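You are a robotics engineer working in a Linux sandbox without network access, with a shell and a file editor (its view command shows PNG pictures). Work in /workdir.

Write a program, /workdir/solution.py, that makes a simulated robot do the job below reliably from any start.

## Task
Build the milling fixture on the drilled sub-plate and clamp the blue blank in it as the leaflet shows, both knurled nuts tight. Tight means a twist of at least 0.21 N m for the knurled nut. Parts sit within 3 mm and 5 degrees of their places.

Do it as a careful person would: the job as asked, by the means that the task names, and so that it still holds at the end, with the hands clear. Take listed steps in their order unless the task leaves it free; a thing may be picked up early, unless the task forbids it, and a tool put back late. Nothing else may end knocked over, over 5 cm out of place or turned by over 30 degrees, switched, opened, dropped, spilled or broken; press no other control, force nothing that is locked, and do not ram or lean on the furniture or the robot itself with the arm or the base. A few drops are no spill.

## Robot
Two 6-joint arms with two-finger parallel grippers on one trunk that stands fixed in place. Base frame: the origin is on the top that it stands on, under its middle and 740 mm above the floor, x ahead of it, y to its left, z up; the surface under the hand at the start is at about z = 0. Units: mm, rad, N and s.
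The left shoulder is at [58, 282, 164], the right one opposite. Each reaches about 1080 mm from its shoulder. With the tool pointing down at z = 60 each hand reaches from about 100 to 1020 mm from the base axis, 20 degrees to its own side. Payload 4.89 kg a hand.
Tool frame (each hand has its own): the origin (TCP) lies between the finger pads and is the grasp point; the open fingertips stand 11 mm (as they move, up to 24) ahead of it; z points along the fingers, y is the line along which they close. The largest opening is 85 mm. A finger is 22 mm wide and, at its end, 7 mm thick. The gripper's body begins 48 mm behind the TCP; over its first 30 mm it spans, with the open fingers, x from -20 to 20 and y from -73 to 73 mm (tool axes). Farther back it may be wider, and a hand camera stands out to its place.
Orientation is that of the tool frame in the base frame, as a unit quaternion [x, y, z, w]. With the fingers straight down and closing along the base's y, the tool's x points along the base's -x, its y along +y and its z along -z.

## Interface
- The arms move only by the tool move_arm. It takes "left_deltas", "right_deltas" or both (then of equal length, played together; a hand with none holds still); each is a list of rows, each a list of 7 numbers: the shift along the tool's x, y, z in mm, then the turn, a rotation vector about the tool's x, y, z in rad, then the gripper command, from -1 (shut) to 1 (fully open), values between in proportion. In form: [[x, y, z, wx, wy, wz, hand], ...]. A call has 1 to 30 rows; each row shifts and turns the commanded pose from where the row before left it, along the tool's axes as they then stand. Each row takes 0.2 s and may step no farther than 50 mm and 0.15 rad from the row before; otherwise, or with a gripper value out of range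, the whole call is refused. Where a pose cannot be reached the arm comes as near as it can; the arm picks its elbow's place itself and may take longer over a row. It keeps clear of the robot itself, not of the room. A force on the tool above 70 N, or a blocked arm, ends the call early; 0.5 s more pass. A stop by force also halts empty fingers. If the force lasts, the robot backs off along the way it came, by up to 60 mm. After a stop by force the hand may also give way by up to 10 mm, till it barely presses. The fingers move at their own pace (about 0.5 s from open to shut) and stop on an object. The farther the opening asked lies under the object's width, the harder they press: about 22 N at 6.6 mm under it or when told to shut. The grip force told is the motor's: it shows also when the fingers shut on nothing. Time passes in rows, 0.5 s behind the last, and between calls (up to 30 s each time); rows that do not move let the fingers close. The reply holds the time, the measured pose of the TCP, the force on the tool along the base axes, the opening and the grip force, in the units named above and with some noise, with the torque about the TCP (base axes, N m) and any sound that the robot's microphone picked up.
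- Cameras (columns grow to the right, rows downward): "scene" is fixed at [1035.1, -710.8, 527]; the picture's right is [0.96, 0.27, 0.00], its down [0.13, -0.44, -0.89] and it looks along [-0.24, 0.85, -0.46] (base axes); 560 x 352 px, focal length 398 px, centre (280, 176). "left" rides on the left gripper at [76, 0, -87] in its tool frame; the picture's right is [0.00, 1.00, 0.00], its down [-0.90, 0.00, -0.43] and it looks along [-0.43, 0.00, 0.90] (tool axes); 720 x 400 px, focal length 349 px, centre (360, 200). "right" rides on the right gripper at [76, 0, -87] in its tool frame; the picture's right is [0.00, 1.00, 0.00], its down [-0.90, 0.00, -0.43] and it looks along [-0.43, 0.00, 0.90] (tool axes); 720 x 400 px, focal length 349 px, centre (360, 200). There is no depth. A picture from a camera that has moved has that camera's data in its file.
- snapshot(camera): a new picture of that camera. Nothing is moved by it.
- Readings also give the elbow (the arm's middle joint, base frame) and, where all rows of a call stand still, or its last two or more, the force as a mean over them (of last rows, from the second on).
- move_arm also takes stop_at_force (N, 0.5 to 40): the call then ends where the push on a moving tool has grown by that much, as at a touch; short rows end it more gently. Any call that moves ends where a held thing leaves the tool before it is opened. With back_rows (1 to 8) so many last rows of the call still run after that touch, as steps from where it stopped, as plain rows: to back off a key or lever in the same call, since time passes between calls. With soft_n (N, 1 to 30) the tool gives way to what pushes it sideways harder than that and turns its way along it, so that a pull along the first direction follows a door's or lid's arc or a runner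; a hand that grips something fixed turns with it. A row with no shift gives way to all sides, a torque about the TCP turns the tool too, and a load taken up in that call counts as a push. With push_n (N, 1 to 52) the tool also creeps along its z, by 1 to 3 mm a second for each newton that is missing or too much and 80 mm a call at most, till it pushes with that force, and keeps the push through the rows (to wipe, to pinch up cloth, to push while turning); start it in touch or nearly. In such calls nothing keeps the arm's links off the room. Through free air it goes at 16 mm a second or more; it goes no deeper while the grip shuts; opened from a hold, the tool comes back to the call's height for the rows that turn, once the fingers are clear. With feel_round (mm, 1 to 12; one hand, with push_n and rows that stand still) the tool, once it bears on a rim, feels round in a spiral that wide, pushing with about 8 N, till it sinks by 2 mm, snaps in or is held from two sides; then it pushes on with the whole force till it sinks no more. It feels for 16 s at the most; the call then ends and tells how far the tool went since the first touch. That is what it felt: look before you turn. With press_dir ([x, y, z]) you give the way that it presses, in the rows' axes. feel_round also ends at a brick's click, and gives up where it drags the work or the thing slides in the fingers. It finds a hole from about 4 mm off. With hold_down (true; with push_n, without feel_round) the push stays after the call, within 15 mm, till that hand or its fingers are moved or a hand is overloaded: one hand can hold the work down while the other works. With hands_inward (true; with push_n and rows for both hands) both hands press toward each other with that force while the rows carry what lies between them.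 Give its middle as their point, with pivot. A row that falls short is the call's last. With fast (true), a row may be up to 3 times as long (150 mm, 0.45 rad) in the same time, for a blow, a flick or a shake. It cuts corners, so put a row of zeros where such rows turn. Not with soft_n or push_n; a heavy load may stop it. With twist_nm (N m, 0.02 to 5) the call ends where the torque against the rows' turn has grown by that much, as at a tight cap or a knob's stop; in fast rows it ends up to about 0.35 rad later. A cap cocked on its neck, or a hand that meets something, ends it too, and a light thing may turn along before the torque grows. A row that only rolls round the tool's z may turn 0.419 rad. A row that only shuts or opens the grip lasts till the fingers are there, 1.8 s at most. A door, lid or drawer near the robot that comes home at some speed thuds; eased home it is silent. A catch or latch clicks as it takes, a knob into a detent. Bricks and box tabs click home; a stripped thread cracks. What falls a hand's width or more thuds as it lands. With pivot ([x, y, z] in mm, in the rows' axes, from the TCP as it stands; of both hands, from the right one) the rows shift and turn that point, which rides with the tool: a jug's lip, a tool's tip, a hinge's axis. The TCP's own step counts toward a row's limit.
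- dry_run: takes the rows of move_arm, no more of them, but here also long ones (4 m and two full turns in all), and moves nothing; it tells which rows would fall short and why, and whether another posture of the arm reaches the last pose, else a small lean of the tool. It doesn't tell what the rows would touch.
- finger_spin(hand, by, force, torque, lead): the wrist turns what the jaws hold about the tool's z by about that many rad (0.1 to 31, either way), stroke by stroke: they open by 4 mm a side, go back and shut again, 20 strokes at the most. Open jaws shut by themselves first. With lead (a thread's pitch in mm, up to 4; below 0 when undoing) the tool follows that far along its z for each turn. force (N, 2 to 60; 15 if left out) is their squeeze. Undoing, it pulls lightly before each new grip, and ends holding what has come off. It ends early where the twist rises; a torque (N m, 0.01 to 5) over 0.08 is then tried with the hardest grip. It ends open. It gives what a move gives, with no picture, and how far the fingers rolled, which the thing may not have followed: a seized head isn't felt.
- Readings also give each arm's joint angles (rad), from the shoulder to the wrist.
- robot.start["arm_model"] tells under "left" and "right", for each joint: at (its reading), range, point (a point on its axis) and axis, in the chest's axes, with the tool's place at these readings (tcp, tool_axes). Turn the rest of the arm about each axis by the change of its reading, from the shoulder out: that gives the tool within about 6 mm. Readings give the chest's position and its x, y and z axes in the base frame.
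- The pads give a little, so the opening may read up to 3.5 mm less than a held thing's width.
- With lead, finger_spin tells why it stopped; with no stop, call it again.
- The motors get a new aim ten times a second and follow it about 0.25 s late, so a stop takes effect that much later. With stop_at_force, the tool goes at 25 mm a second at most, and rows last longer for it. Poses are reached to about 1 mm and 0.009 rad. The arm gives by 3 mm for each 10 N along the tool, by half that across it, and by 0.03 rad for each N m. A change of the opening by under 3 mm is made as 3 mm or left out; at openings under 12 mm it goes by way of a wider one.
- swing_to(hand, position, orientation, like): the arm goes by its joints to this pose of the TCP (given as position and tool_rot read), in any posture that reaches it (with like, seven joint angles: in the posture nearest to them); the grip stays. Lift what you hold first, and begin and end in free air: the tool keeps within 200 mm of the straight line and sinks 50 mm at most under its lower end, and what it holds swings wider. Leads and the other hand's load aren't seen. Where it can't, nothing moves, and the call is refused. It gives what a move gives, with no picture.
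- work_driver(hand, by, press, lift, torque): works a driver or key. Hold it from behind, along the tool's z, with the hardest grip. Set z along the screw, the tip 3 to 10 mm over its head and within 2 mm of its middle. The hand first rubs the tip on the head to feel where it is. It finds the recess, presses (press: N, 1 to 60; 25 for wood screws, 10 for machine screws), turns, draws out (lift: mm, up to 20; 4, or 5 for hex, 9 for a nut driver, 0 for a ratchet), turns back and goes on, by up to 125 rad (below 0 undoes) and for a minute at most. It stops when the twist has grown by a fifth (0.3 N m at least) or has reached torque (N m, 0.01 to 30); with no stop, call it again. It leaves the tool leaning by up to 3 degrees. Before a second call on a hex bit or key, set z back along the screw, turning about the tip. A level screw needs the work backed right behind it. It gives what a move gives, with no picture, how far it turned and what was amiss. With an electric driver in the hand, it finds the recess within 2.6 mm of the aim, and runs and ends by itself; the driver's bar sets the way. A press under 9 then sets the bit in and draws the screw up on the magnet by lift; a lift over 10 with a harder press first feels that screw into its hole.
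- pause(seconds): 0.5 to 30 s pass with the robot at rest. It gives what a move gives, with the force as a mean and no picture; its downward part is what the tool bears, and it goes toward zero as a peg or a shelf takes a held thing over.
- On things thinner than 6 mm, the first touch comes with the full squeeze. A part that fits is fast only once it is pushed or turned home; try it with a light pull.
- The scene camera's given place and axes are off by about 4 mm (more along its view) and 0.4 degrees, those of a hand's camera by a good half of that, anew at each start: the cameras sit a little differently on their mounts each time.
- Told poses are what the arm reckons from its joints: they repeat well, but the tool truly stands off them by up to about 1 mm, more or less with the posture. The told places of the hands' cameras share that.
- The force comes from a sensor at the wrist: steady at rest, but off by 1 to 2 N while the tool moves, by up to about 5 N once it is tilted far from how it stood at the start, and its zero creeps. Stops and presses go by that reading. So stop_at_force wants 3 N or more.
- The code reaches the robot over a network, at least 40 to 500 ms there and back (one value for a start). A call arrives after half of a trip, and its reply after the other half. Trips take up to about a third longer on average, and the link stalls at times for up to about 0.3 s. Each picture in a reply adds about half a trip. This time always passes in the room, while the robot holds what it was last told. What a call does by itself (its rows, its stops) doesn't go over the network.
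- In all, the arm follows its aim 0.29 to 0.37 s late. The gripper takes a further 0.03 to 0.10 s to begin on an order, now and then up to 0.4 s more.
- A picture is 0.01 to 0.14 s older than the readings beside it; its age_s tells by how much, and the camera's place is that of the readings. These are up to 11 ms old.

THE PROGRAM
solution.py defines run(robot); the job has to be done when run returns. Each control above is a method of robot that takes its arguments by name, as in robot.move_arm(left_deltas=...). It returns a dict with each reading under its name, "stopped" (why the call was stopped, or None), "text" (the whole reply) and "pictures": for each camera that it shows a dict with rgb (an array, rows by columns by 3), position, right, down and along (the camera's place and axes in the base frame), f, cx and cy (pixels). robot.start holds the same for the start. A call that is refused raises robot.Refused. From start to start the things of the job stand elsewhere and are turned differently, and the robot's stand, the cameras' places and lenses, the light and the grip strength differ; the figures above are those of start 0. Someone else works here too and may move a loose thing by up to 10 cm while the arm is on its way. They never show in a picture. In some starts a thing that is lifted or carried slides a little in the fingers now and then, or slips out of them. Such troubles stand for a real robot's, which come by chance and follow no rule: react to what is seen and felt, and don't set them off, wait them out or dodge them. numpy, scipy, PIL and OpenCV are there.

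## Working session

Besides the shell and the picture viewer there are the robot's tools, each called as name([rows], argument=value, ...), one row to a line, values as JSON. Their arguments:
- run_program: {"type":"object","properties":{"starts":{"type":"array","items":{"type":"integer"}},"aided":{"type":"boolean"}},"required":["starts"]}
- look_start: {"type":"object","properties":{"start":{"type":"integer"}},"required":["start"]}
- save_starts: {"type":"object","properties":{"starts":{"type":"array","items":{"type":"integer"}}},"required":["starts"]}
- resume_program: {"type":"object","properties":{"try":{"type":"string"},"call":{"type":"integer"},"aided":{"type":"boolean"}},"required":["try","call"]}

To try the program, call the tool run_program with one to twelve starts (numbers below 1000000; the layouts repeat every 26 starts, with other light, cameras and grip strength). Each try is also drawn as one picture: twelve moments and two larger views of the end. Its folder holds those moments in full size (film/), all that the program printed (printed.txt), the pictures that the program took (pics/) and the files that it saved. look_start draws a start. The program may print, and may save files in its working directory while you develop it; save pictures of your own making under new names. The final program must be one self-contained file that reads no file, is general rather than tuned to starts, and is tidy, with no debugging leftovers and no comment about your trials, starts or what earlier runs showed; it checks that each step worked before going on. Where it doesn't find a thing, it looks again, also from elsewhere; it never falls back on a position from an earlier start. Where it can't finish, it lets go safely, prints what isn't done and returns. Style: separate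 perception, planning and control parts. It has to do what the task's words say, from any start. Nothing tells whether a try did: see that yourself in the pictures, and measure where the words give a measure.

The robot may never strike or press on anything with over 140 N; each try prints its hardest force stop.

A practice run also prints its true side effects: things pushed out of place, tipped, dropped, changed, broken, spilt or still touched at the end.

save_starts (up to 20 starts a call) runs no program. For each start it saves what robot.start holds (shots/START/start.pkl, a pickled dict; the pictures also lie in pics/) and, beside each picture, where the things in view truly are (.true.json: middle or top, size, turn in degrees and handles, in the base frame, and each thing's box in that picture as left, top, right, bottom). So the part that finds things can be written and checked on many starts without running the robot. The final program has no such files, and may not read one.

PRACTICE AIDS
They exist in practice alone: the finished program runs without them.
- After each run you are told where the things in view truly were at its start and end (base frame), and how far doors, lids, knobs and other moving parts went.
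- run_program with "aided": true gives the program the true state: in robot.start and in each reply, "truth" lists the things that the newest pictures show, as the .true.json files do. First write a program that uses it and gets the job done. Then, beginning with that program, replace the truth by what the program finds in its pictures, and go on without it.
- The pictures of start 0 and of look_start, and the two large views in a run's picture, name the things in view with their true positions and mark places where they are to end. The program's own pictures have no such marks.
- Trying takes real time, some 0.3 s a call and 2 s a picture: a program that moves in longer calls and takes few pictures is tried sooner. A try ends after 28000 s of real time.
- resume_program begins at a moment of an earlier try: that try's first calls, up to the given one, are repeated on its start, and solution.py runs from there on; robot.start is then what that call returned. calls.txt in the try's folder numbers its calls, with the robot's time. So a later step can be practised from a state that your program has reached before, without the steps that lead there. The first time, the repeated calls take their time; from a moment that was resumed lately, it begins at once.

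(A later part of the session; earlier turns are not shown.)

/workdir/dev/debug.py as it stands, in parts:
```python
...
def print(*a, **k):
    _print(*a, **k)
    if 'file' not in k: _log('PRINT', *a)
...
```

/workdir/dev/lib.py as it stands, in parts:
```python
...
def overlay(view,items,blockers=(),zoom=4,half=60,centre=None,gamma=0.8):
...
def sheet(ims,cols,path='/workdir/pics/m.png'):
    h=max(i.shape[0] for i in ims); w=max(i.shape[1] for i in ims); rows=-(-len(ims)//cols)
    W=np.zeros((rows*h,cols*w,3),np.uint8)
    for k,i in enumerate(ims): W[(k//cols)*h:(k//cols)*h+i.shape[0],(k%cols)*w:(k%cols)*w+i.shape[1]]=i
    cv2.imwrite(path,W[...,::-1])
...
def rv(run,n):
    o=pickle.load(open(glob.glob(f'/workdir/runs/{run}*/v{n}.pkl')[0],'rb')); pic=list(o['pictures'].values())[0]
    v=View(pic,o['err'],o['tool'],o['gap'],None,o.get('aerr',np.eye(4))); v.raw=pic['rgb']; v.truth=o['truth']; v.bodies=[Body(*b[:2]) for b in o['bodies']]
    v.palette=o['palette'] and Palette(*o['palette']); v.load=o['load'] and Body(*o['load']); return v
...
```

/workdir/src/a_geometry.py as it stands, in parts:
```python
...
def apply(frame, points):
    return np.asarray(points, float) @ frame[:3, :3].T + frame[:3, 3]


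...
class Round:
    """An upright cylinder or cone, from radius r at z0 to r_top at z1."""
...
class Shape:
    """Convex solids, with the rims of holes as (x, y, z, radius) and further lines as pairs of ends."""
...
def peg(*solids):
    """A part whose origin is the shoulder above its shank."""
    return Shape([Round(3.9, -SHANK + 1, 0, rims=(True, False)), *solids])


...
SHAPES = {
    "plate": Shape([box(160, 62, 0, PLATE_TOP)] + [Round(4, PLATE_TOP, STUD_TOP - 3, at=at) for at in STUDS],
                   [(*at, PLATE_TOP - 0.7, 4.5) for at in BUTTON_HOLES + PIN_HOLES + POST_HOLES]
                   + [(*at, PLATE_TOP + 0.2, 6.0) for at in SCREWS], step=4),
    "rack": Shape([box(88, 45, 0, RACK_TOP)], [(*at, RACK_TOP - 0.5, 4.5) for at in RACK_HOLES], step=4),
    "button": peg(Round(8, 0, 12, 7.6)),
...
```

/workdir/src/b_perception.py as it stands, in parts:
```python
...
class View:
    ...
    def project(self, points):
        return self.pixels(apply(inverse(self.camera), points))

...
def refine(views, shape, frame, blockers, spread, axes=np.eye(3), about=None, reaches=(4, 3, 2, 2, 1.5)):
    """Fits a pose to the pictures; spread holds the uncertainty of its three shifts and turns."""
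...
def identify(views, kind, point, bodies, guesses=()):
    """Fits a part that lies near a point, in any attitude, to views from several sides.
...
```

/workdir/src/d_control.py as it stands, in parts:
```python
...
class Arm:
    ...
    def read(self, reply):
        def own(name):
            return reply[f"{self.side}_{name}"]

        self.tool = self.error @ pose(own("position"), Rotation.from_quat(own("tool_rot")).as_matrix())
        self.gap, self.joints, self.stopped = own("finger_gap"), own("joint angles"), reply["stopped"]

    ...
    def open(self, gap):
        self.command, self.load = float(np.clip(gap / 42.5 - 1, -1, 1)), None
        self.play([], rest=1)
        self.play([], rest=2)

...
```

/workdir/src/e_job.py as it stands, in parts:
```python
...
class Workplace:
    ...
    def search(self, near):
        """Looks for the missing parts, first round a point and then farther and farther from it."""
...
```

View /workdir/pics/m.png

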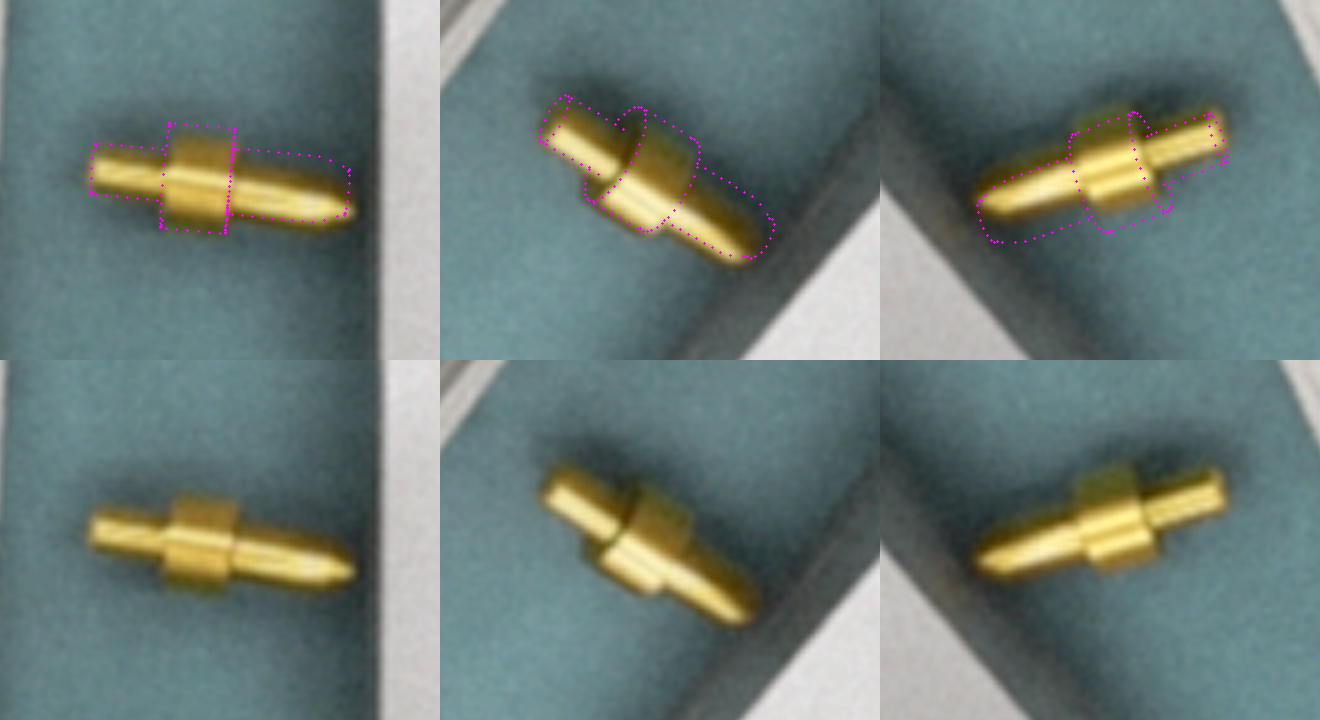

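View /workdir/pics/m2.png

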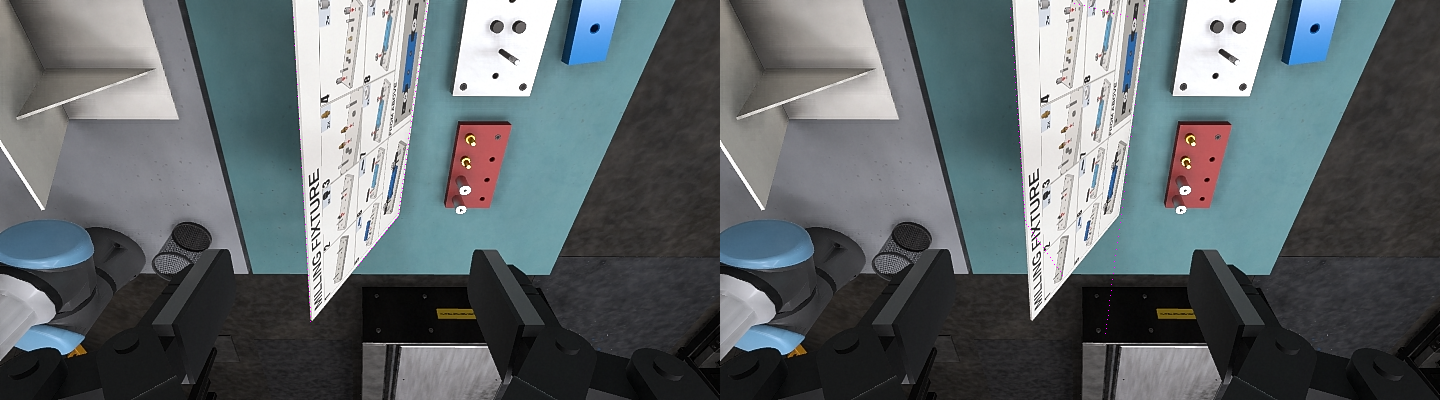

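```bash
cd /workdir && python3 - <<'E'
import re,glob,numpy as np
rows=[]
for f in sorted(glob.glob('runs/02[2-5]*/log.txt')):
    for l in open(f):
        if 'identify' in l:
            m=re.search(r't([\d.]+) ([\d.]+)\) \(.*\)(\w+) mid\[(.*?)\]TRUTH (none|\[(.*?)\] y\S+ t(\d+))',l)
            if m:
                mid=np.array(m.group(4).split(),float); d=np.linalg.norm(mid-np.array(m.group(6).split(','),float)) if m.group(6) else 999
                rows.append((m.group(3),float(m.group(2)),d,abs(float(m.group(1))-float(m.group(7) or 0)),f[5:17]))
for k in ('button','pin','post','blank','strap','washer','nut'):
    print(k,'right',sorted(r[1] for r in rows if r[0]==k and r[2]<6)[:14]); print('    wrong',[(r[1],round(r[2]),r[4][:3]+r[4][9:]) for r in sorted((r for r in rows if r[0]==k and r[2]>=6),key=lambda r:-r[1])[:7]])
E
W=250 dev/lg 025_start112 | grep -A900 "CHAOS drop nut" | grep -E "plan =>|PRINT|identify" | sed 's/tip\[[^]]*\]//; s/(v[0-9 v]*)//; s/z\[.*//' | head -34
```

```text
button right [0.51, 0.54, 0.54, 0.55, 0.61, 0.62, 0.65, 0.67, 0.69, 0.69, 0.69, 0.7, 0.7, 0.71]
    wrong []
pin right [0.4, 0.4, 0.4, 0.44, 0.44, 0.44, 0.62, 0.63, 0.65, 0.73, 0.74, 0.75, 0.78, 0.82]
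    wrong []
post right [0.46, 0.51, 0.54, 0.56, 0.62, 0.65, 0.69, 0.71, 0.72, 0.79, 0.81]
    wrong [(0.52, 7, '02479/'), (0.43, 11, '02230/'), (0.38, 11, '02230/'), (0.37, 11, '02230/'), (0.36, 11, '02230/'), (0.35, 10, '02230/'), (0.35, 11, '02230/')]
blank right [0.61, 0.62, 0.63, 0.66, 0.67, 0.68, 0.72, 0.72, 0.72, 0.75, 0.76, 0.76, 0.77, 0.77]
    wrong [(0.36, 48, '02490/'), (0.35, 48, '02490/'), (0.29, 49, '02490/'), (0.27, 65, '02490/'), (0.23, 48, '02490/'), (0.18, 23, '02490/')]
strap right [0.64, 0.69, 0.7, 0.7, 0.71, 0.74, 0.78, 0.81, 0.89, 0.9]
    wrong []
washer right [0.31, 0.36, 0.45, 0.45, 0.52, 0.56, 0.59, 0.62, 0.65, 0.77, 0.77, 0.8, 0.81, 0.86]
    wrong [(0.3, 18, '025105'), (0.28, 14, '025105'), (0.26, 37, '025105'), (0.22, 46, '025105'), (0.13, 65, '025105'), (0.11, 25, '025105'), (0.09, 61, '025105')]
nut right [0.36, 0.36, 0.36, 0.36, 0.36, 0.36, 0.36, 0.36, 0.37, 0.37, 0.38, 0.38, 0.38, 0.38]
    wrong [(0.22, 33, '02230/'), (0.22, 13, '02230/'), (0.15, 35, '02230/'), (0.14, 32, '02230/')]
[571 1194] PRINT Trying again: CHAOS drop.
[588 1220] identify => ([863.9 108.5 39. ]y-6.2t90.0 0.47) nut mid[872.9 107.5 39. ]TRUTH [874.0, 107.0, 39.0] y86.0 t90 
[588 1220] plan => M(carry left c16.6 w30 lean -0>0  to [822.2 311.4 15. ]y-108.0t90.0) 61.8s
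[602 1280] PRINT Trying again: the left arm was stopped on its way: STOP 5 the held thing left the tool
[619 1303] identify => ([814. 313. 15.]y81.8t90.0 0.36) nut mid[815.3 321.9 15. ]TRUTH [821.0, 322.0, 15.0] y162.0 t90 
[619 1303] identify => ([818.5 313.5 15. ]y-105.4t90.0 0.38) nut mid[820.9 322.1 15. ]TRUTH [821.0, 322.0, 15.0] y162.0 t90 
[619 1303] identify => ([818.5 313.4 14.9]y-105.4t90.0 0.38) nut mid[820.9 322.1 14.9]TRUTH [821.0, 322.0, 15.0] y162.0 t90 
[631 1329] identify => ([813. 314.6 14.9]y-106.5t90.0 0.42) nut mid[815.6 323.2 14.9]TRUTH [821.0, 322.0, 15.0] y162.0 t90 
[631 1329] identify => ([817.3 313.6 14.9]y-107.5t90.0 0.43) nut mid[820.1 322.2 14.9]TRUTH [821.0, 322.0, 15.0] y162.0 t90 
[631 1329] identify => ([817.3 313.6 14.9]y-107.5t90.0 0.43) nut mid[820. 322.2 14.9]TRUTH [821.0, 322.0, 15.0] y162.0 t90 
[717 1470] identify => ([814.1 314.4 15. ]y-103.9t90.0 0.36) nut mid[816.3 323.2 15. ]TRUTH [821.0, 322.0, 15.0] y162.0 t90 
[717 1470] identify => ([817.6 313.5 14.9]y-107.0t90.0 0.41) nut mid[820.3 322.1 14.9]TRUTH [821.0, 322.0, 15.0] y162.0 t90 
[717 1470] identify => ([814.1 314.4 15. ]y-103.7t90.0 0.36) nut mid[816.3 323.1 15. ]TRUTH [821.0, 322.0, 15.0] y162.0 t90 
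[778 1591] plan => M(carry left c9.4 w30 lean 8>8  to [825. 320. 0.]y180.0) 5.1s
[797 1626] plan => M(carry left c4.5 w30 lean -0>0  to [834.3 18.2 80. ]y-15.0) 
[843 1868] identify => ([788.9 325.3 14.8]y-156.2t90.0 0.36) nut mid[797.1 328.9 14.8]TRUTH [799.0, 327.0, 15.0] y103.0 t90 
[843 1868] identify => ([789.7 324.7 14.9]y11.4t90.0 0.42) nut mid[798.5 326.5 14.9]TRUTH [799.0, 327.0, 15.0] y103.0 t90 
[843 1868] identify => ([789.7 324.7 14.9]y11.3t90.0 0.42) nut mid[798.5 326.5 14.9]TRUTH [799.0, 327.0, 15.0] y103.0 t90 
[855 1897] identify => ([789.8 325. 15. ]y-165.9t90.0 0.43) nut mid[798.6 327.2 15. ]TRUTH [799.0, 327.0, 15.0] y103.0 t90 
[855 1897] identify => ([789.9 324.9 15. ]y-165.9t90.0 0.42) nut mid[798.6 327.1 15. ]TRUTH [799.0, 327.0, 15.0] y103.0 t90 
[855 1897] identify => ([789.9 324.9 15. ]y-165.9t90.0 0.42) nut mid[798.6 327.1 15. ]TRUTH [799.0, 327.0, 15.0] y103.0 t90 
[974 2102] identify => ([806.9 334.6 14.9]y30.9t90.0 0.36) nut mid[799.2 330. 14.9]TRUTH [799.0, 327.0, 15.0] y103.0 t90 
[974 2102] identify => ([800.6 335.4 7.1]y64.4t46.8 0.37) nut mid[797.8 329.5 13.3]TRUTH [799.0, 327.0, 15.0] y103.0 t90 
[974 2102] identify => ([802.2 327. 4.4]y-8.3t27.1 0.40) nut mid[798.1 327.6 12.4]TRUTH [799.0, 327.0, 15.0] y103.0 t90 
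[986 2130] identify => ([788.9 330.9 15. ]y-169.0t90.0 0.37) nut mid[797.7 332.6 15. ]TRUTH [799.0, 327.0, 15.0] y103.0 t90 
[986 2130] identify => ([789.9 326.1 14.8]y-168.2t90.0 0.45) nut mid[798.8 327.9 14.8]TRUTH [799.0, 327.0, 15.0] y103.0 t90 
[986 2130] identify => ([789.9 326.1 14.8]y-168.2t90.0 0.45) nut mid[798.8 327.9 14.8]TRUTH [799.0, 327.0, 15.0] y103.0 t90 
[992 2145] PRINT Setback: a nut could not be put in its place.
[1031 2227] PRINT Not done: still to be fitted are nut.
```

```bash
cd /workdir && grep -h "identify" runs/025_start112/log.txt | grep nut | grep -o "(v[0-9]* v[0-9]* v[0-9]*)" | head -9 | tr '\n' ' '; cat > /tmp/c.py <<'E'
exec(open('/workdir/dev/lib.py').read())
import re
l=[l for l in open('/workdir/runs/025_start112/log.txt') if 'identify' in l and 'nut' in l][1]; ns=re.search(r'\(v(\d+) v(\d+) v(\d+)',l).groups()
ims=[]
vs=[rv('025_start112',int(n)) for n in ns]
f,q=identify(vs[1:]+vs[:1],'nut',np.array([821,322,15.]),vs[0].bodies); print(q)
for v in vs: ims.append(overlay(v,[('nut',f)],zoom=5,half=(40,34)))
for v in vs: ims.append(overlay(v,[],zoom=5,half=(40,34),centre=v.project(apply(f,SHAPES['nut'].middle))))
sheet(ims,3)
E
python3 /tmp/c.py
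```

```text
(v88 v89 v90) (v93 v94 v95) (v94 v95 v93) (v95 v93 v94) (v97 v98 v99) (v98 v99 v97) (v99 v97 v98) (v125 v126 v127) (v126 v127 v125) 0.37558419331332626
```

View /workdir/pics/m.png

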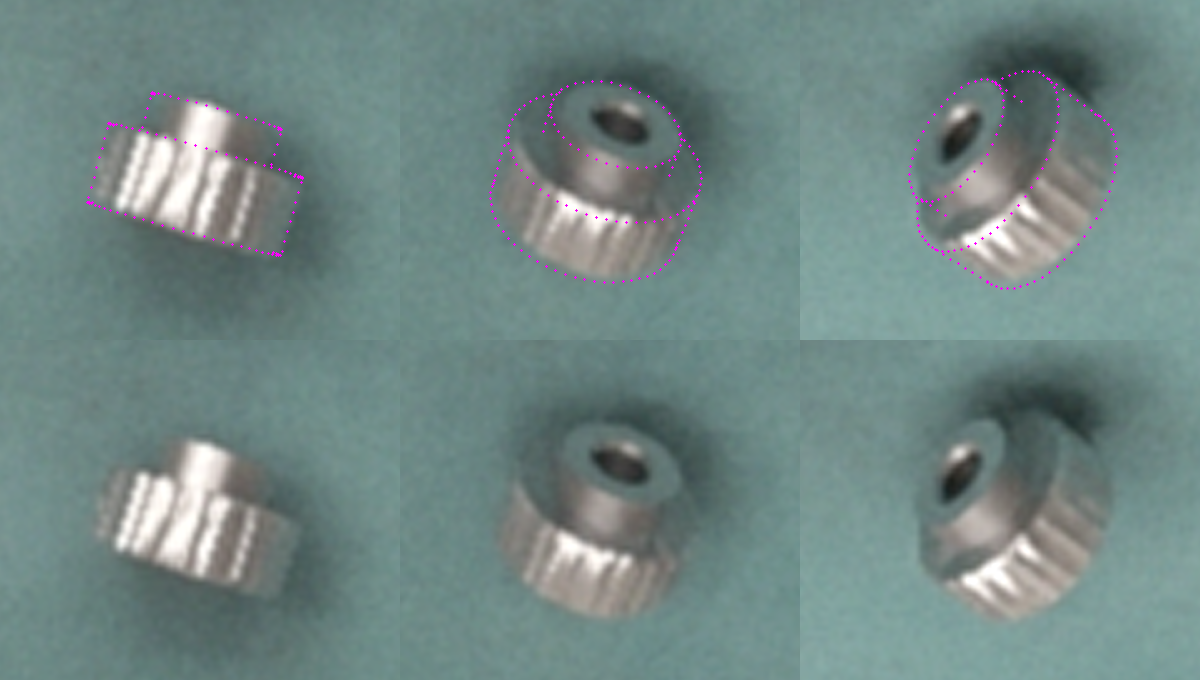

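```bash
cd /workdir && python3 - <<'E'
import re,glob,numpy as np
rows=[]
for f in sorted(glob.glob('runs/02[2-5]*/log.txt')):
    for l in open(f):
        m=re.search(r'locate v\d+ (\w+) \[(.*?)\]y\S+t([\d.]+) .*=> \(\[(.*?)\]y\S+ ([\d.]+)\) TRUTH (none|\[(.*?)\])',l)
        if m:
            p=np.array(m.group(4).split(),float); d=np.linalg.norm((p-np.array(m.group(7).split(','),float))[:2]) if m.group(7) else 999
            rows.append((m.group(1),float(m.group(5)),round(d),round(float(m.group(3))),f[5:8]+f[14:17]))
print(len(rows)); print(sorted([r for r in rows if r[1]<0.5],key=lambda r:r[1]))
E
cat > /tmp/c.py <<'E'
exec(open('/workdir/dev/lib.py').read())
def score(kind,sets,shape):
    SHAPES[kind]=shape; out=[]
    for vs,f in sets:
        for _ in range(2): f,q=refine(vs,shape,f,vs[0].bodies,(3,3,.5,.02,.02,.1),about=apply(f,shape.middle))
        out.append(q)
    return np.round(out,3)
def mk(run,ns,kind,pt):
    vs=[rv(run,n) for n in ns]; return vs,identify(vs,kind,np.array(pt,float),vs[0].bodies)[0]
sets=[mk('025_start112',(94,95,93),'nut',(821,322,15)),mk('025_start112',(98,99,97),'nut',(821,322,15)),mk('025_start112',(88,89,90),'nut',(874,107,39))]
for r,h,R in ((10,6,15),(9,6,15),(9,7,15),(8.5,6,15),(9,6,14.6),(9.5,6,14.6),(10,6,14.6)):
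    print(r,h,R,score('nut',sets,Shape([Round(r,0,h,rims=(True,False)),Round(R,h,18)],[(0,0,17.7,4.2),(0,0,.3,4.2)])))
import re
sets=[mk('025_start114',(36,37,38),'pin',(750,3,8)),mk('025_start114',(40,41,42),'pin',(750,3,8))]
l=[l for l in open('/workdir/runs/025_start111/log.txt') if 'identify' in l][0]; sets.append(mk('025_start111',map(int,re.search(r'\(v(\d+) v(\d+) v(\d+)',l).groups()),'pin',(786,-104,8)))
for r,z,t in ((5,24,3.5),(5,22,2),(5,23,2.5),(4.8,22,2),(4.8,24,2.5),(4.5,22,2),(4.5,24,2.5),(5,20,2.5)):
    print(r,z,t,score('pin',sets,peg(Round(8,0,10),Round(r,10,z,rims=(True,False)),Round(r,z,28,t,rims=(False,True)))))
E
python3 /tmp/c.py; grep -h "w10" runs/025_start111/log.txt | head -1 | cut -c1-60; grep -A22 -m1 "> grasp pin.*w10" runs/025_start111/log.txt | grep -o "gap [0-9.]*" | tr '\n' ' '
```

```text
753
[('washer', 0.01, 81, 0, '02480/'), ('nut', 0.03, 79, 0, '02487/'), ('nut', 0.07, 30, 0, '02479/'), ('blank', 0.07, 49, 0, '02483/'), ('blank', 0.12, 56, 0, '02481/'), ('strap', 0.14, 52, 0, '025116'), ('washer', 0.18, 8, 90, '025104'), ('post', 0.2, 16, 90, '02479/'), ('post', 0.32, 7, 0, '02482/'), ('post', 0.36, 1, 0, '025112'), ('post', 0.37, 14, 90, '02480/'), ('post', 0.39, 18, 90, '02480/'), ('post', 0.4, 18, 90, '02480/'), ('nut', 0.4, 1, 0, '025109'), ('post', 0.41, 1, 0, '02488/'), ('nut', 0.42, 0, 180, '025113'), ('nut', 0.42, 10, 90, '025113'), ('nut', 0.43, 1, 0, '02481/'), ('post', 0.43, 2, 0, '025106'), ('button', 0.44, 3, 0, '02226/'), ('post', 0.44, 1, 0, '025110'), ('nut', 0.44, 10, 90, '025113'), ('nut', 0.45, 1, 0, '025110'), ('nut', 0.46, 0, 0, '02226/'), ('post', 0.46, 17, 90, '02230/'), ('nut', 0.46, 2, 0, '02230/'), ('nut', 0.46, 1, 0, '02481/'), ('nut', 0.46, 2, 0, '02485/'), ('nut', 0.46, 1, 0, '025113'), ('nut', 0.47,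 1, 0, '02487/'), ('nut', 0.47, 1, 0, '02487/'), ('nut', 0.47, 1, 0, '02487/'), ('nut', 0.47, 0, 0, '025108'), ('post', 0.48, 19, 90, '02480/'), ('blank', 0.48, 1, 0, '02480/'), ('nut', 0.48, 0, 0, '02482/'), ('post', 0.48, 2, 0, '02483/'), ('nut', 0.48, 1, 0, '025109'), ('blank', 0.48, 1, 0, '025110'), ('nut', 0.48, 1, 0, '025116'), ('post', 0.49, 1, 0, '02226/'), ('post', 0.49, 1, 0, '02226/'), ('nut', 0.49, 2, 0, '02230/'), ('post', 0.49, 16, 90, '02479/'), ('washer', 0.49, 2, 0, '02480/'), ('nut', 0.49, 3, 0, '02480/'), ('nut', 0.49, 2, 0, '02480/'), ('nut', 0.49, 1, 0, '02482/'), ('nut', 0.49, 2, 0, '025106'), ('post', 0.49, 1, 0, '025108'), ('nut', 0.49, 1, 0, '025108'), ('post', 0.49, 1, 0, '025109'), ('nut', 0.49, 1, 0, '025112'), ('nut', 0.49, 1, 0, '025113'), ('washer', 0.49, 2, 0, '025116')]
10 6 15 [0.46 0.46 0.44]
9 6 15 [0.47 0.5  0.46]
9 7 15 [0.44 0.46 0.45]
8.5 6 15 [0.46 0.5  0.47]
9 6 14.6 [0.51 0.53 0.47]
9.5 6 14.6 [0.51 0.52 0.45]
10 6 14.6 [0.49 0.49 0.45]
5 24 3.5 [0.41 0.45 0.61]
5 22 2 [0.39 0.46 0.65]
5 23 2.5 [0.39 0.46 0.64]
4.8 22 2 [0.4  0.47 0.66]
4.8 24 2.5 [0.4  0.45 0.66]
4.5 22 2 [0.41 0.47 0.68]
4.5 24 2.5 [0.41 0.47 0.68]
5 20 2.5 [0.4  0.47 0.65]
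[168 307]    plan => M(carry left c10.0 w10 lean -30>-30 tip
```

```bash
cd /workdir && W=200 dev/lg 025_start111 | grep -A14 -m1 "> grasp pin.*w10" | grep -o "gap [0-9.]*" | tr '\n' ' '; W=220 dev/lg 025_start104 | grep -E "locate|identify|plan =>" | tail -4;  cat > /tmp/c.py <<'E'
exec(open('/workdir/dev/lib.py').read())
import re
n=int(re.findall(r'locate v(\d+) washer',open('/workdir/runs/025_start104/log.txt').read())[-1])
v=rv('025_start104',n); c=v.project(np.array([782,367,11.5]))
ims=[overlay(v,[],zoom=2.5,half=(80,64),centre=c)]
for run,k,pt in (('025_start105','washer',(854,225,28)),('025_start116','nut',(816,210,33))):
    l=[l for l in open(f'/workdir/runs/{run}/log.txt') if 'identify' in l and k in l][-1]; print(l[:200])
    for n in re.search(r'\(v(\d+) v(\d+)',l).groups():
        v=rv(run,int(n)); ims.append(overlay(v,[],zoom=2.5,half=(80,64),centre=v.project(np.array(pt,float))))
sheet(ims,3)
E
python3 /tmp/c.py
```

```text
gap 18.4 gap 9.9 gap 9.9 gap 23.5 gap 24.8 [90 172] locate v18 washer [930.5 388.5 0. ]y104.4 => ([929.9 388.4 0. ]y104.4 0.77) TRUTH [930.0, 389.0, 4.0] y177.0 t0 z[0.0, 8.0] 
[108 203] locate v20 washer [785. 360. 11.5]y0.0t90.0 => ([785.2 359.2 11.5]y2.0t90.0 0.18) TRUTH [782.0, 367.0, 11.0] y91.0 t90 z[-3.0, 25.0] 
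[119 218] identify => ([778.1 368.8 10.7]y137.1t70.3 0.31) (v21 v22 v23)washer mid[780.8 366.3 12.1]TRUTH [782.0, 367.0, 11.0] y91.0 t90 z[-3.0, 25.0] 3.7s
[119 218] identify => ([778.1 366.6 11.4]y-180.0t90.0 0.52) (v22 v23 v21)washer mid[782.1 366.6 11.4]TRUTH [782.0, 367.0, 11.0] y91.0 t90 z[-3.0, 25.0] 3.6s
[771 1698]    identify => ([796.2  50.1  35. ]y162.8t73.8 0.09) (v146 v144 v145)washer mid[799.9  48.9  36.1]TRUTH [835.0, 18.0, 76.0] y148.0 t0 z[72.0, 80.0] 3.0s

[766 2000]    identify => ([816.2 210.1  23.9]y143.8t0.0 0.51) (v150 v151 v152)nut mid[816.2 210.1  32.9]TRUTH [816.0, 210.0, 33.0] y25.0 t0 z[24.0, 42.0] 3.3s
```

View /workdir/pics/m.png

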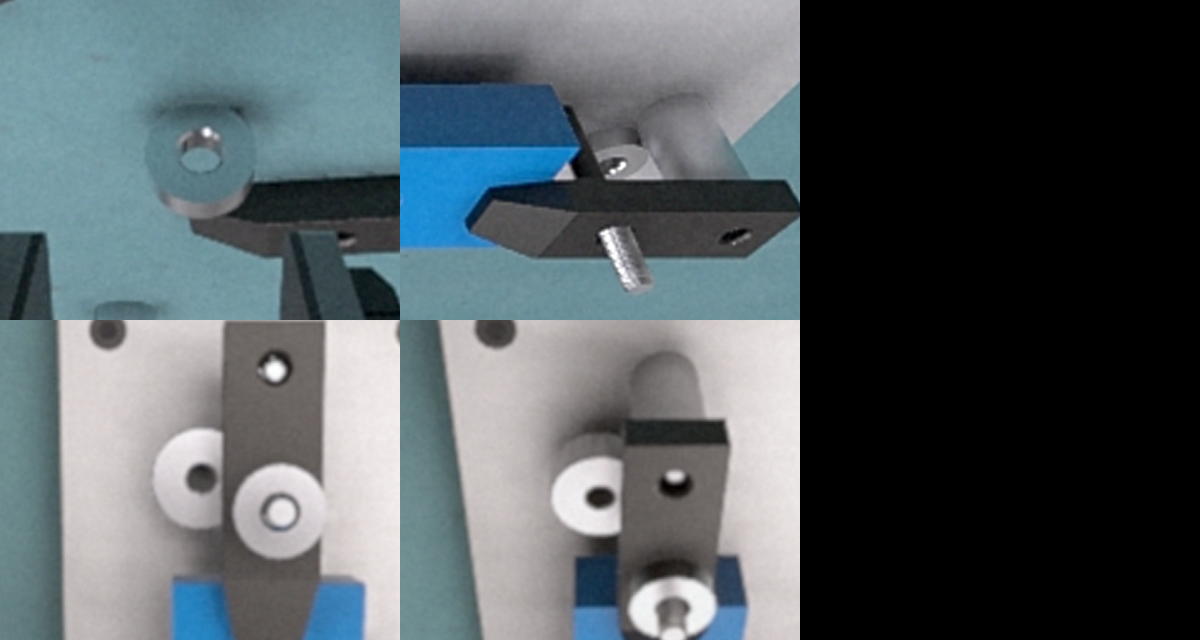

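```bash
cd /workdir && wc -l src/*.py && cat src/a_geometry.py
```

```text
   331 src/a_geometry.py
   563 src/b_perception.py
   489 src/c_planning.py
   139 src/d_control.py
   544 src/e_job.py
  2066 total
"""Builds the milling fixture on the sub-plate and clamps the blank in it.

The file has five parts: geometry (shapes of the parts), perception (finding them in the hand
cameras' pictures), planning (reach and clearance), control (guarded motions) and the job itself.
Lengths are in mm, angles in rad, forces in N; poses are 4 x 4 matrices in the base frame.
"""
import itertools
from collections import Counter
from contextlib import suppress
from copy import copy
from dataclasses import dataclass, field
from functools import cache, cached_property

import cv2
import numpy as np
from scipy.optimize import least_squares
from scipy.spatial import ConvexHull
from scipy.spatial.transform import Rotation

# ======================================================================================
# Geometry
# ======================================================================================

UP = np.array([0.0, 0.0, 1.0])
TOOL_DOWN = np.diag([-1.0, 1.0, -1.0])
deg = np.radians


def unit(v):
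    return v / np.maximum(np.linalg.norm(v, axis=-1, keepdims=True), 1e-9)


def wrap(angle):
    return (angle + np.pi) % (2 * np.pi) - np.pi


def turn(vector):
    return Rotation.from_rotvec(np.asarray(vector, float)).as_matrix()


def turn_vector(matrix):
    return Rotation.from_matrix(matrix).as_rotvec()


def pose(position=(0, 0, 0), rotation=None):
    result = np.eye(4)
    result[:3, 3] = position
    if rotation is not None:
        result[:3, :3] = rotation
    return result


def flat_pose(x, y, z=0.0, yaw=0.0):
    return pose((x, y, z), turn((0, 0, yaw)))


def shifted(frame, shift):
    """The pose moved along the base axes."""
    return pose(frame[:3, 3] + shift, frame[:3, :3])


def raised(frame, height):
    return shifted(frame, height * UP)


def backed(tool, distance):
    return shifted(tool, -distance * tool[:3, 2])


def inverse(frame):
    return pose(-frame[:3, :3].T @ frame[:3, 3], frame[:3, :3].T)


def apply(frame, points):
    return np.asarray(points, float) @ frame[:3, :3].T + frame[:3, 3]


def on_all(frames, points):
    """Points placed by each of several poses."""
    return points @ frames[:, :3, :3].transpose(0, 2, 1) + frames[:, None, :3, 3]


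def yaw_of(frame):
    return np.arctan2(frame[1, 0], frame[0, 0])


def apart(a, b):
    """Horizontal distance of two poses."""
    return float(np.linalg.norm(a[:2, 3] - b[:2, 3]))


def align(a, b):
    """The smallest rotation that takes direction a to direction b."""
    axis = np.cross(a, b)
    return turn(unit(axis) * np.arctan2(np.linalg.norm(axis), a @ b))


class Round:
    """An upright cylinder or cone, from radius r at z0 to r_top at z1."""

    def __init__(self, r, z0, z1, r_top=None, at=(0.0, 0.0), rims=(True, True)):
        self.r, self.z0, self.z1 = r, z0, z1
        self.r_top = r if r_top is None else r_top
        self.at, self.rims = np.array(at, float), rims
        self.corners = np.vstack([circle(*at, z0, r, 8.0), circle(*at, z1, self.r_top, 8.0)])[:, :3]

    def distance(self, points):
        side = np.linalg.norm(points[..., :2] - self.at, axis=-1) - max(self.r, self.r_top)
        end = np.maximum(self.z0 - points[..., 2], points[..., 2] - self.z1)
        return np.hypot(np.maximum(side, 0), np.maximum(end, 0)) + np.minimum(np.maximum(side, end), 0)

    def hides(self, eye, points, grow):
        ray, start = points - eye, eye[:2] - self.at
        a, b = (ray[:, :2] ** 2).sum(1) + 1e-9, ray[:, :2] @ start
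        square = b * b - a * (start @ start - (min(self.r, self.r_top) + grow) ** 2)
        root = np.sqrt(np.maximum(square, 0))
        ends = (np.array([[self.z0 - grow], [self.z1 + grow]]) - eye[2]) / (ray[:, 2] + 1e-9)
        enter = np.maximum((-b - root) / a, ends.min(0))
        leave = np.minimum((-b + root) / a, ends.max(0))
        return (square > 0) & (np.maximum(enter, 0) < np.minimum(leave, 1))

    def edges(self, eye, step):
        found = [circle(*self.at, z, r, step)
                 for z, r, drawn in zip((self.z0, self.z1), (self.r, self.r_top), self.rims) if drawn]
        toward = eye[:2] - self.at
        spread = np.arccos(min(1.0, self.r / max(np.linalg.norm(toward), 1e-6)))
        for sign in (-1, 1):
            angle = np.arctan2(toward[1], toward[0]) + sign * spread
            way = np.array([np.cos(angle), np.sin(angle)])
            found.append(segment((*(self.at + way * self.r), self.z0),
                                 (*(self.at + way * self.r_top), self.z1), step))
        return found


class Block:
    """The convex hull of some corners."""

    BEVELS = unit(np.array([v for v in itertools.product((-2, -1, 0, 1, 2), repeat=3)
                            if max(map(abs, v)) == 2], float))

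    def __init__(self, corners, drawn=True):
        self.corners = np.array(corners, float)
        hull = ConvexHull(self.corners)
        self.faces = np.unique(hull.equations.round(6), axis=0)
        normals = np.vstack([self.faces[:, :3], self.BEVELS])
        self.planes = np.column_stack([normals, -(self.corners @ normals.T).max(0)]).astype(np.float32)
        on_face = np.abs(self.corners @ self.faces[:, :3].T + self.faces[:, 3]) < 0.01
        pairs = itertools.combinations(range(len(self.corners)), 2) if drawn else ()
        self.lines = [self.corners[[i, j]] for i, j in pairs if (on_face[i] & on_face[j]).sum() >= 2]

    def distance(self, points):
        return (self.planes @ np.vstack([points.T, np.ones(len(points))]).astype(np.float32)).max(0)

    def hides(self, eye, points, grow):
        height = self.faces[:, :3] @ eye + self.faces[:, 3] - grow
        rate = (points - eye) @ self.faces[:, :3].T + 1e-9
        crossing = -height / rate
        enter = np.where(rate < 0, crossing, 0).max(1)
        leave = np.where(rate > 0, crossing, 1).min(1)
        return np.maximum(enter, 0) < np.minimum(leave, 1)

    def edges(self, eye, step):
        return [segment(a, b, step) for a, b in self.lines]


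def box(half_x, half_y, z0, z1, drawn=True):
    return Block(list(itertools.product((-half_x, half_x), (-half_y, half_y), (z0, z1))), drawn)


def circle(x, y, z, r, step):
    """A level circle in short pieces, each a row of its middle and its span."""
    angle = np.linspace(0, 2 * np.pi, max(16, int(2 * np.pi * r / step)), endpoint=False)
    cos, sin, zero = r * np.cos(angle), r * np.sin(angle), np.zeros_like(angle)
    return np.stack([x + cos, y + sin, z + zero, -sin * angle[1], cos * angle[1], zero], 1)


def segment(a, b, step):
    """A straight line in short pieces, each a row of its middle and its span."""
    a, b = np.array(a, float), np.array(b, float)
    count = int(np.clip(np.linalg.norm(b - a) / step, 1, 40))
    share = (np.arange(count)[:, None] + 0.5) / count
    return np.hstack([a + share * (b - a), np.tile((b - a) / count, (count, 1))])


class Shape:
    """Convex solids, with the rims of holes as (x, y, z, radius) and further lines as pairs of ends."""

    def __init__(self, solids, holes=(), lines=(), step=1.5):
        self.solids, self.step = solids, step
        self.marks = [circle(*hole, 1.5) for hole in holes] + [segment(*line, step) for line in lines]
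        self.bores = np.array([hole[:2] for hole in holes] + [s.at for s in solids if isinstance(s, Round)])
        self.corners = corners = np.vstack([solid.corners for solid in solids])
        self.low, self.high = corners.min(0), corners.max(0)
        self.middle = (self.low + self.high) / 2
        self.radius = np.linalg.norm(self.high - self.low) / 2
        self.skin = np.vstack([edge[:, :3] for solid in solids for edge in solid.edges(UP * 1e3, 8.0)]
                              + [segment(*line, 8.0)[:, :3] for line in lines]
                              + [corners] + [(x, y, self.low[2]) for x, y, _, _ in holes])

    def distance(self, points):
        return np.min([solid.distance(points) for solid in self.solids], axis=0)

    def hides(self, eye, points, grow):
        return np.any([solid.hides(eye, points, grow) for solid in self.solids], axis=0)

    def outline(self, eye):
        """The pieces (n x 6) of the edges that show from the eye."""
        edges = np.vstack([edge for solid in self.solids for edge in solid.edges(eye, self.step)] + self.marks)
        return edges[~self.hides(eye, edges[:, :3] + 1.5 * unit(eye - edges[:, :3]), -0.25)]


# The sub-plate's frame: origin on the table, x along its length toward the single rest button.
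PLATE_TOP, STUD_TOP, RACK_TOP, SHANK = 24.0, 90.0, 18.0, 12.0
BUTTON_HOLES = [(58.0, 0.0), (-58.0, -16.0), (-58.0, 16.0)]
PIN_HOLES = [(24.0, 0.0), (-24.0, 0.0)]
POST_HOLES = [(128.0, 0.0), (-128.0, 0.0)]
STUDS = [(92.0, 0.0), (-92.0, 0.0)]
RACK_HOLES = [(x, y) for x in (-66.0, -22.0, 22.0, 66.0) for y in (-25.0, 25.0)]
SCREWS = [(x, y) for x in (-145.0, 145.0) for y in (-47.0, 47.0)]
STRAP_STUD_HOLE, STRAP_HEEL_HOLE = 5.0, -31.0
STAND_TOP, STAND_FOOT, STAND_HEEL = np.array([(-55.5, 0.0, 264.5), (98.0, 0.0, 0.0), (-97.3, 0.0, 2.0)])
STAND_SIDE = np.array([0.0, 214.0, 0.0])
STAND_LINES = ([(edge - STAND_SIDE, edge + STAND_SIDE) for edge in (STAND_TOP, STAND_FOOT, STAND_HEEL)]
               + [(STAND_FOOT + side, end + side) for end in (STAND_TOP, STAND_HEEL)
                  for side in (STAND_SIDE, -STAND_SIDE)])


def peg(*solids):
    """A part whose origin is the shoulder above its shank."""
    return Shape([Round(3.9, -SHANK + 1, 0, rims=(True, False)), *solids])


def across(points, half_width):
    return [(x, sign * half_width, z) for x, z in points for sign in (-1, 1)]


# Loose parts have their origin in the middle of their underside; a strap's nose points along x.
SHAPES = {
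    "plate": Shape([box(160, 62, 0, PLATE_TOP)] + [Round(4, PLATE_TOP, STUD_TOP - 3, at=at) for at in STUDS],
                   [(*at, PLATE_TOP - 0.7, 4.5) for at in BUTTON_HOLES + PIN_HOLES + POST_HOLES]
                   + [(*at, PLATE_TOP + 0.2, 6.0) for at in SCREWS], step=4),
    "rack": Shape([box(88, 45, 0, RACK_TOP)], [(*at, RACK_TOP - 0.5, 4.5) for at in RACK_HOLES], step=4),
    "button": peg(Round(8, 0, 12, 7.6)),
    "pin": peg(Round(8, 0, 10), Round(5, 10, 24, rims=(True, False)), Round(5, 24, 28, 3.5, rims=(False, True))),
    "post": peg(Round(10, 0, 36), Round(3, 36, 43)),
    "blank": Shape([box(72, 27, 0, 24)], [(*at, 23.5, 5.7) for at in PIN_HOLES], step=3),
    "strap": Shape([Block(across([(-43, 0), (-43, 12), (23, 0), (23, 12)], 13) + across([(43, 0), (43, 5)], 9))],
                   [(STRAP_STUD_HOLE, 0, 11.7, 5.5), (STRAP_HEEL_HOLE, 0, 11.7, 4.5)], step=2),
    "washer": Shape([Round(11.5, 0, 8)], [(0, 0, 7.7, 4.7)]),
    "nut": Shape([Round(10, 0, 6, rims=(True, False)), Round(15, 6, 18)], [(0, 0, 17.7, 4.2)]),
    "stand": Shape([Block(across([(98, 0), (-54.3, 265), (-56.7, 263.6), (95, 0)], 214), drawn=False),
                    box(96, 214, 0, 2, drawn=False),
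                    Block(across([(90, 0), (-90, 0), (-40, 228)], 135), drawn=False)], lines=STAND_LINES, step=10),
}
PEGS, BLOCKS = ("button", "pin", "post"), ("blank", "strap")


@dataclass(eq=False)
class Body:
    """A thing in the room, where it was last seen."""
    kind: str
    pose: np.ndarray
    shape: Shape = field(default=None, repr=False)

    def __post_init__(self):
        self.shape = self.shape or SHAPES[self.kind]

    @property
    def middle(self):
        return apply(self.pose, self.shape.middle)

    def distance(self, points, radii=0.0, horizon=40.0):
        """Distance from spheres; beyond the horizon it is that of the bounding box."""
        local = apply(inverse(self.pose), points)
        outside = np.maximum(abs(local - self.shape.middle) - (self.shape.high - self.shape.middle), 0)
        result = np.sqrt(np.einsum("...i,...i", outside, outside))
        near = result - radii < horizon
        if near.any():
            result[near] = self.shape.distance(local[near])
        return result - radii


def support_gap(shape, frames, bodies):
    """How far a part hovers at each pose; below zero, how deep it sinks in, holes and studs aside."""
    points = on_all(np.asarray(frames), shape.skin)
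    gap = points[..., 2].min(1)
    for body in bodies:
        clear = body.distance(points, horizon=10.0)
        sunk = clear < 0
        if sunk.any() and len(body.shape.bores):
            local = apply(inverse(body.pose), points[sunk])[:, None, :2]
            clear[sunk] *= np.linalg.norm(local - body.shape.bores, axis=2).min(1) > 5.5
        gap = np.minimum(gap, clear.min(1))
    return gap


def is_upright(frame):
    return abs(frame[2, 2]) > 0.995


def lies_flat(frame):
    """Whether a part lies the right way up on the table itself."""
    return is_upright(frame) and frame[2, 2] > 0 and frame[2, 3] < 2


def fingertip(gap):
    """How far the fingertips stand ahead of the TCP; the linkage carries them forward as they shut."""
    return np.sqrt(57.5 ** 2 - (gap / 2 - 5.7) ** 2) - 33.0


def finger_spheres(gap):
    """Both fingers as spheres (x, y, z, radius) in the tool frame."""
    half, tip = gap / 2, fingertip(gap)
    one = [(x, half + y, tip, 0) for x in (-11, 0, 11) for y in (0, 7)]
    one += [(x, half + 3.7, tip - z, 3.7) for x in (-7.4, -2.5, 2.5, 7.4) for z in (3.7, 9, 15, 21, 27, 33)]
    one += [(x, half + 7, tip - z, 6.5) for x in (-4.5, 4.5) for z in (12, 20, 28, 36)]
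    one += [(x, half + 24, tip - 50, 10) for x in (-5, 5)]
    for share in (0.0, 0.3, 0.6):
        one += [(x, (half + 9) * (1 - share) + 13 * share, (tip - 46) * (1 - share) - 78 * share, 9)
                for x in (-11, 0, 11)]
    for share in (0.35, 0.7, 1.0):
        one.append((0, (half + 24) * (1 - share) + (55 + gap / 12) * share,
                    (tip - 50) * (1 - share) - (63 + gap / 3.6) * share, 14))
    one = np.array(one, float)
    return np.vstack([one, one * (1, -1, 1, 1)])


PALM_SPHERES = np.array([(0, -24, -74, 22), (0, 24, -74, 22), (0, 0, -68, 21), (0, 0, -120, 46),
                         (0, 0, -160, 44), (0, 0, -200, 44), (0, 0, -245, 48), (0, 0, -270, 44),
                         (80, -9, -92, 21), (80, 9, -92, 21), (55, 0, -108, 12),
                         (-46, -10, -98, 24), (-46, 10, -98, 24)], float)
```

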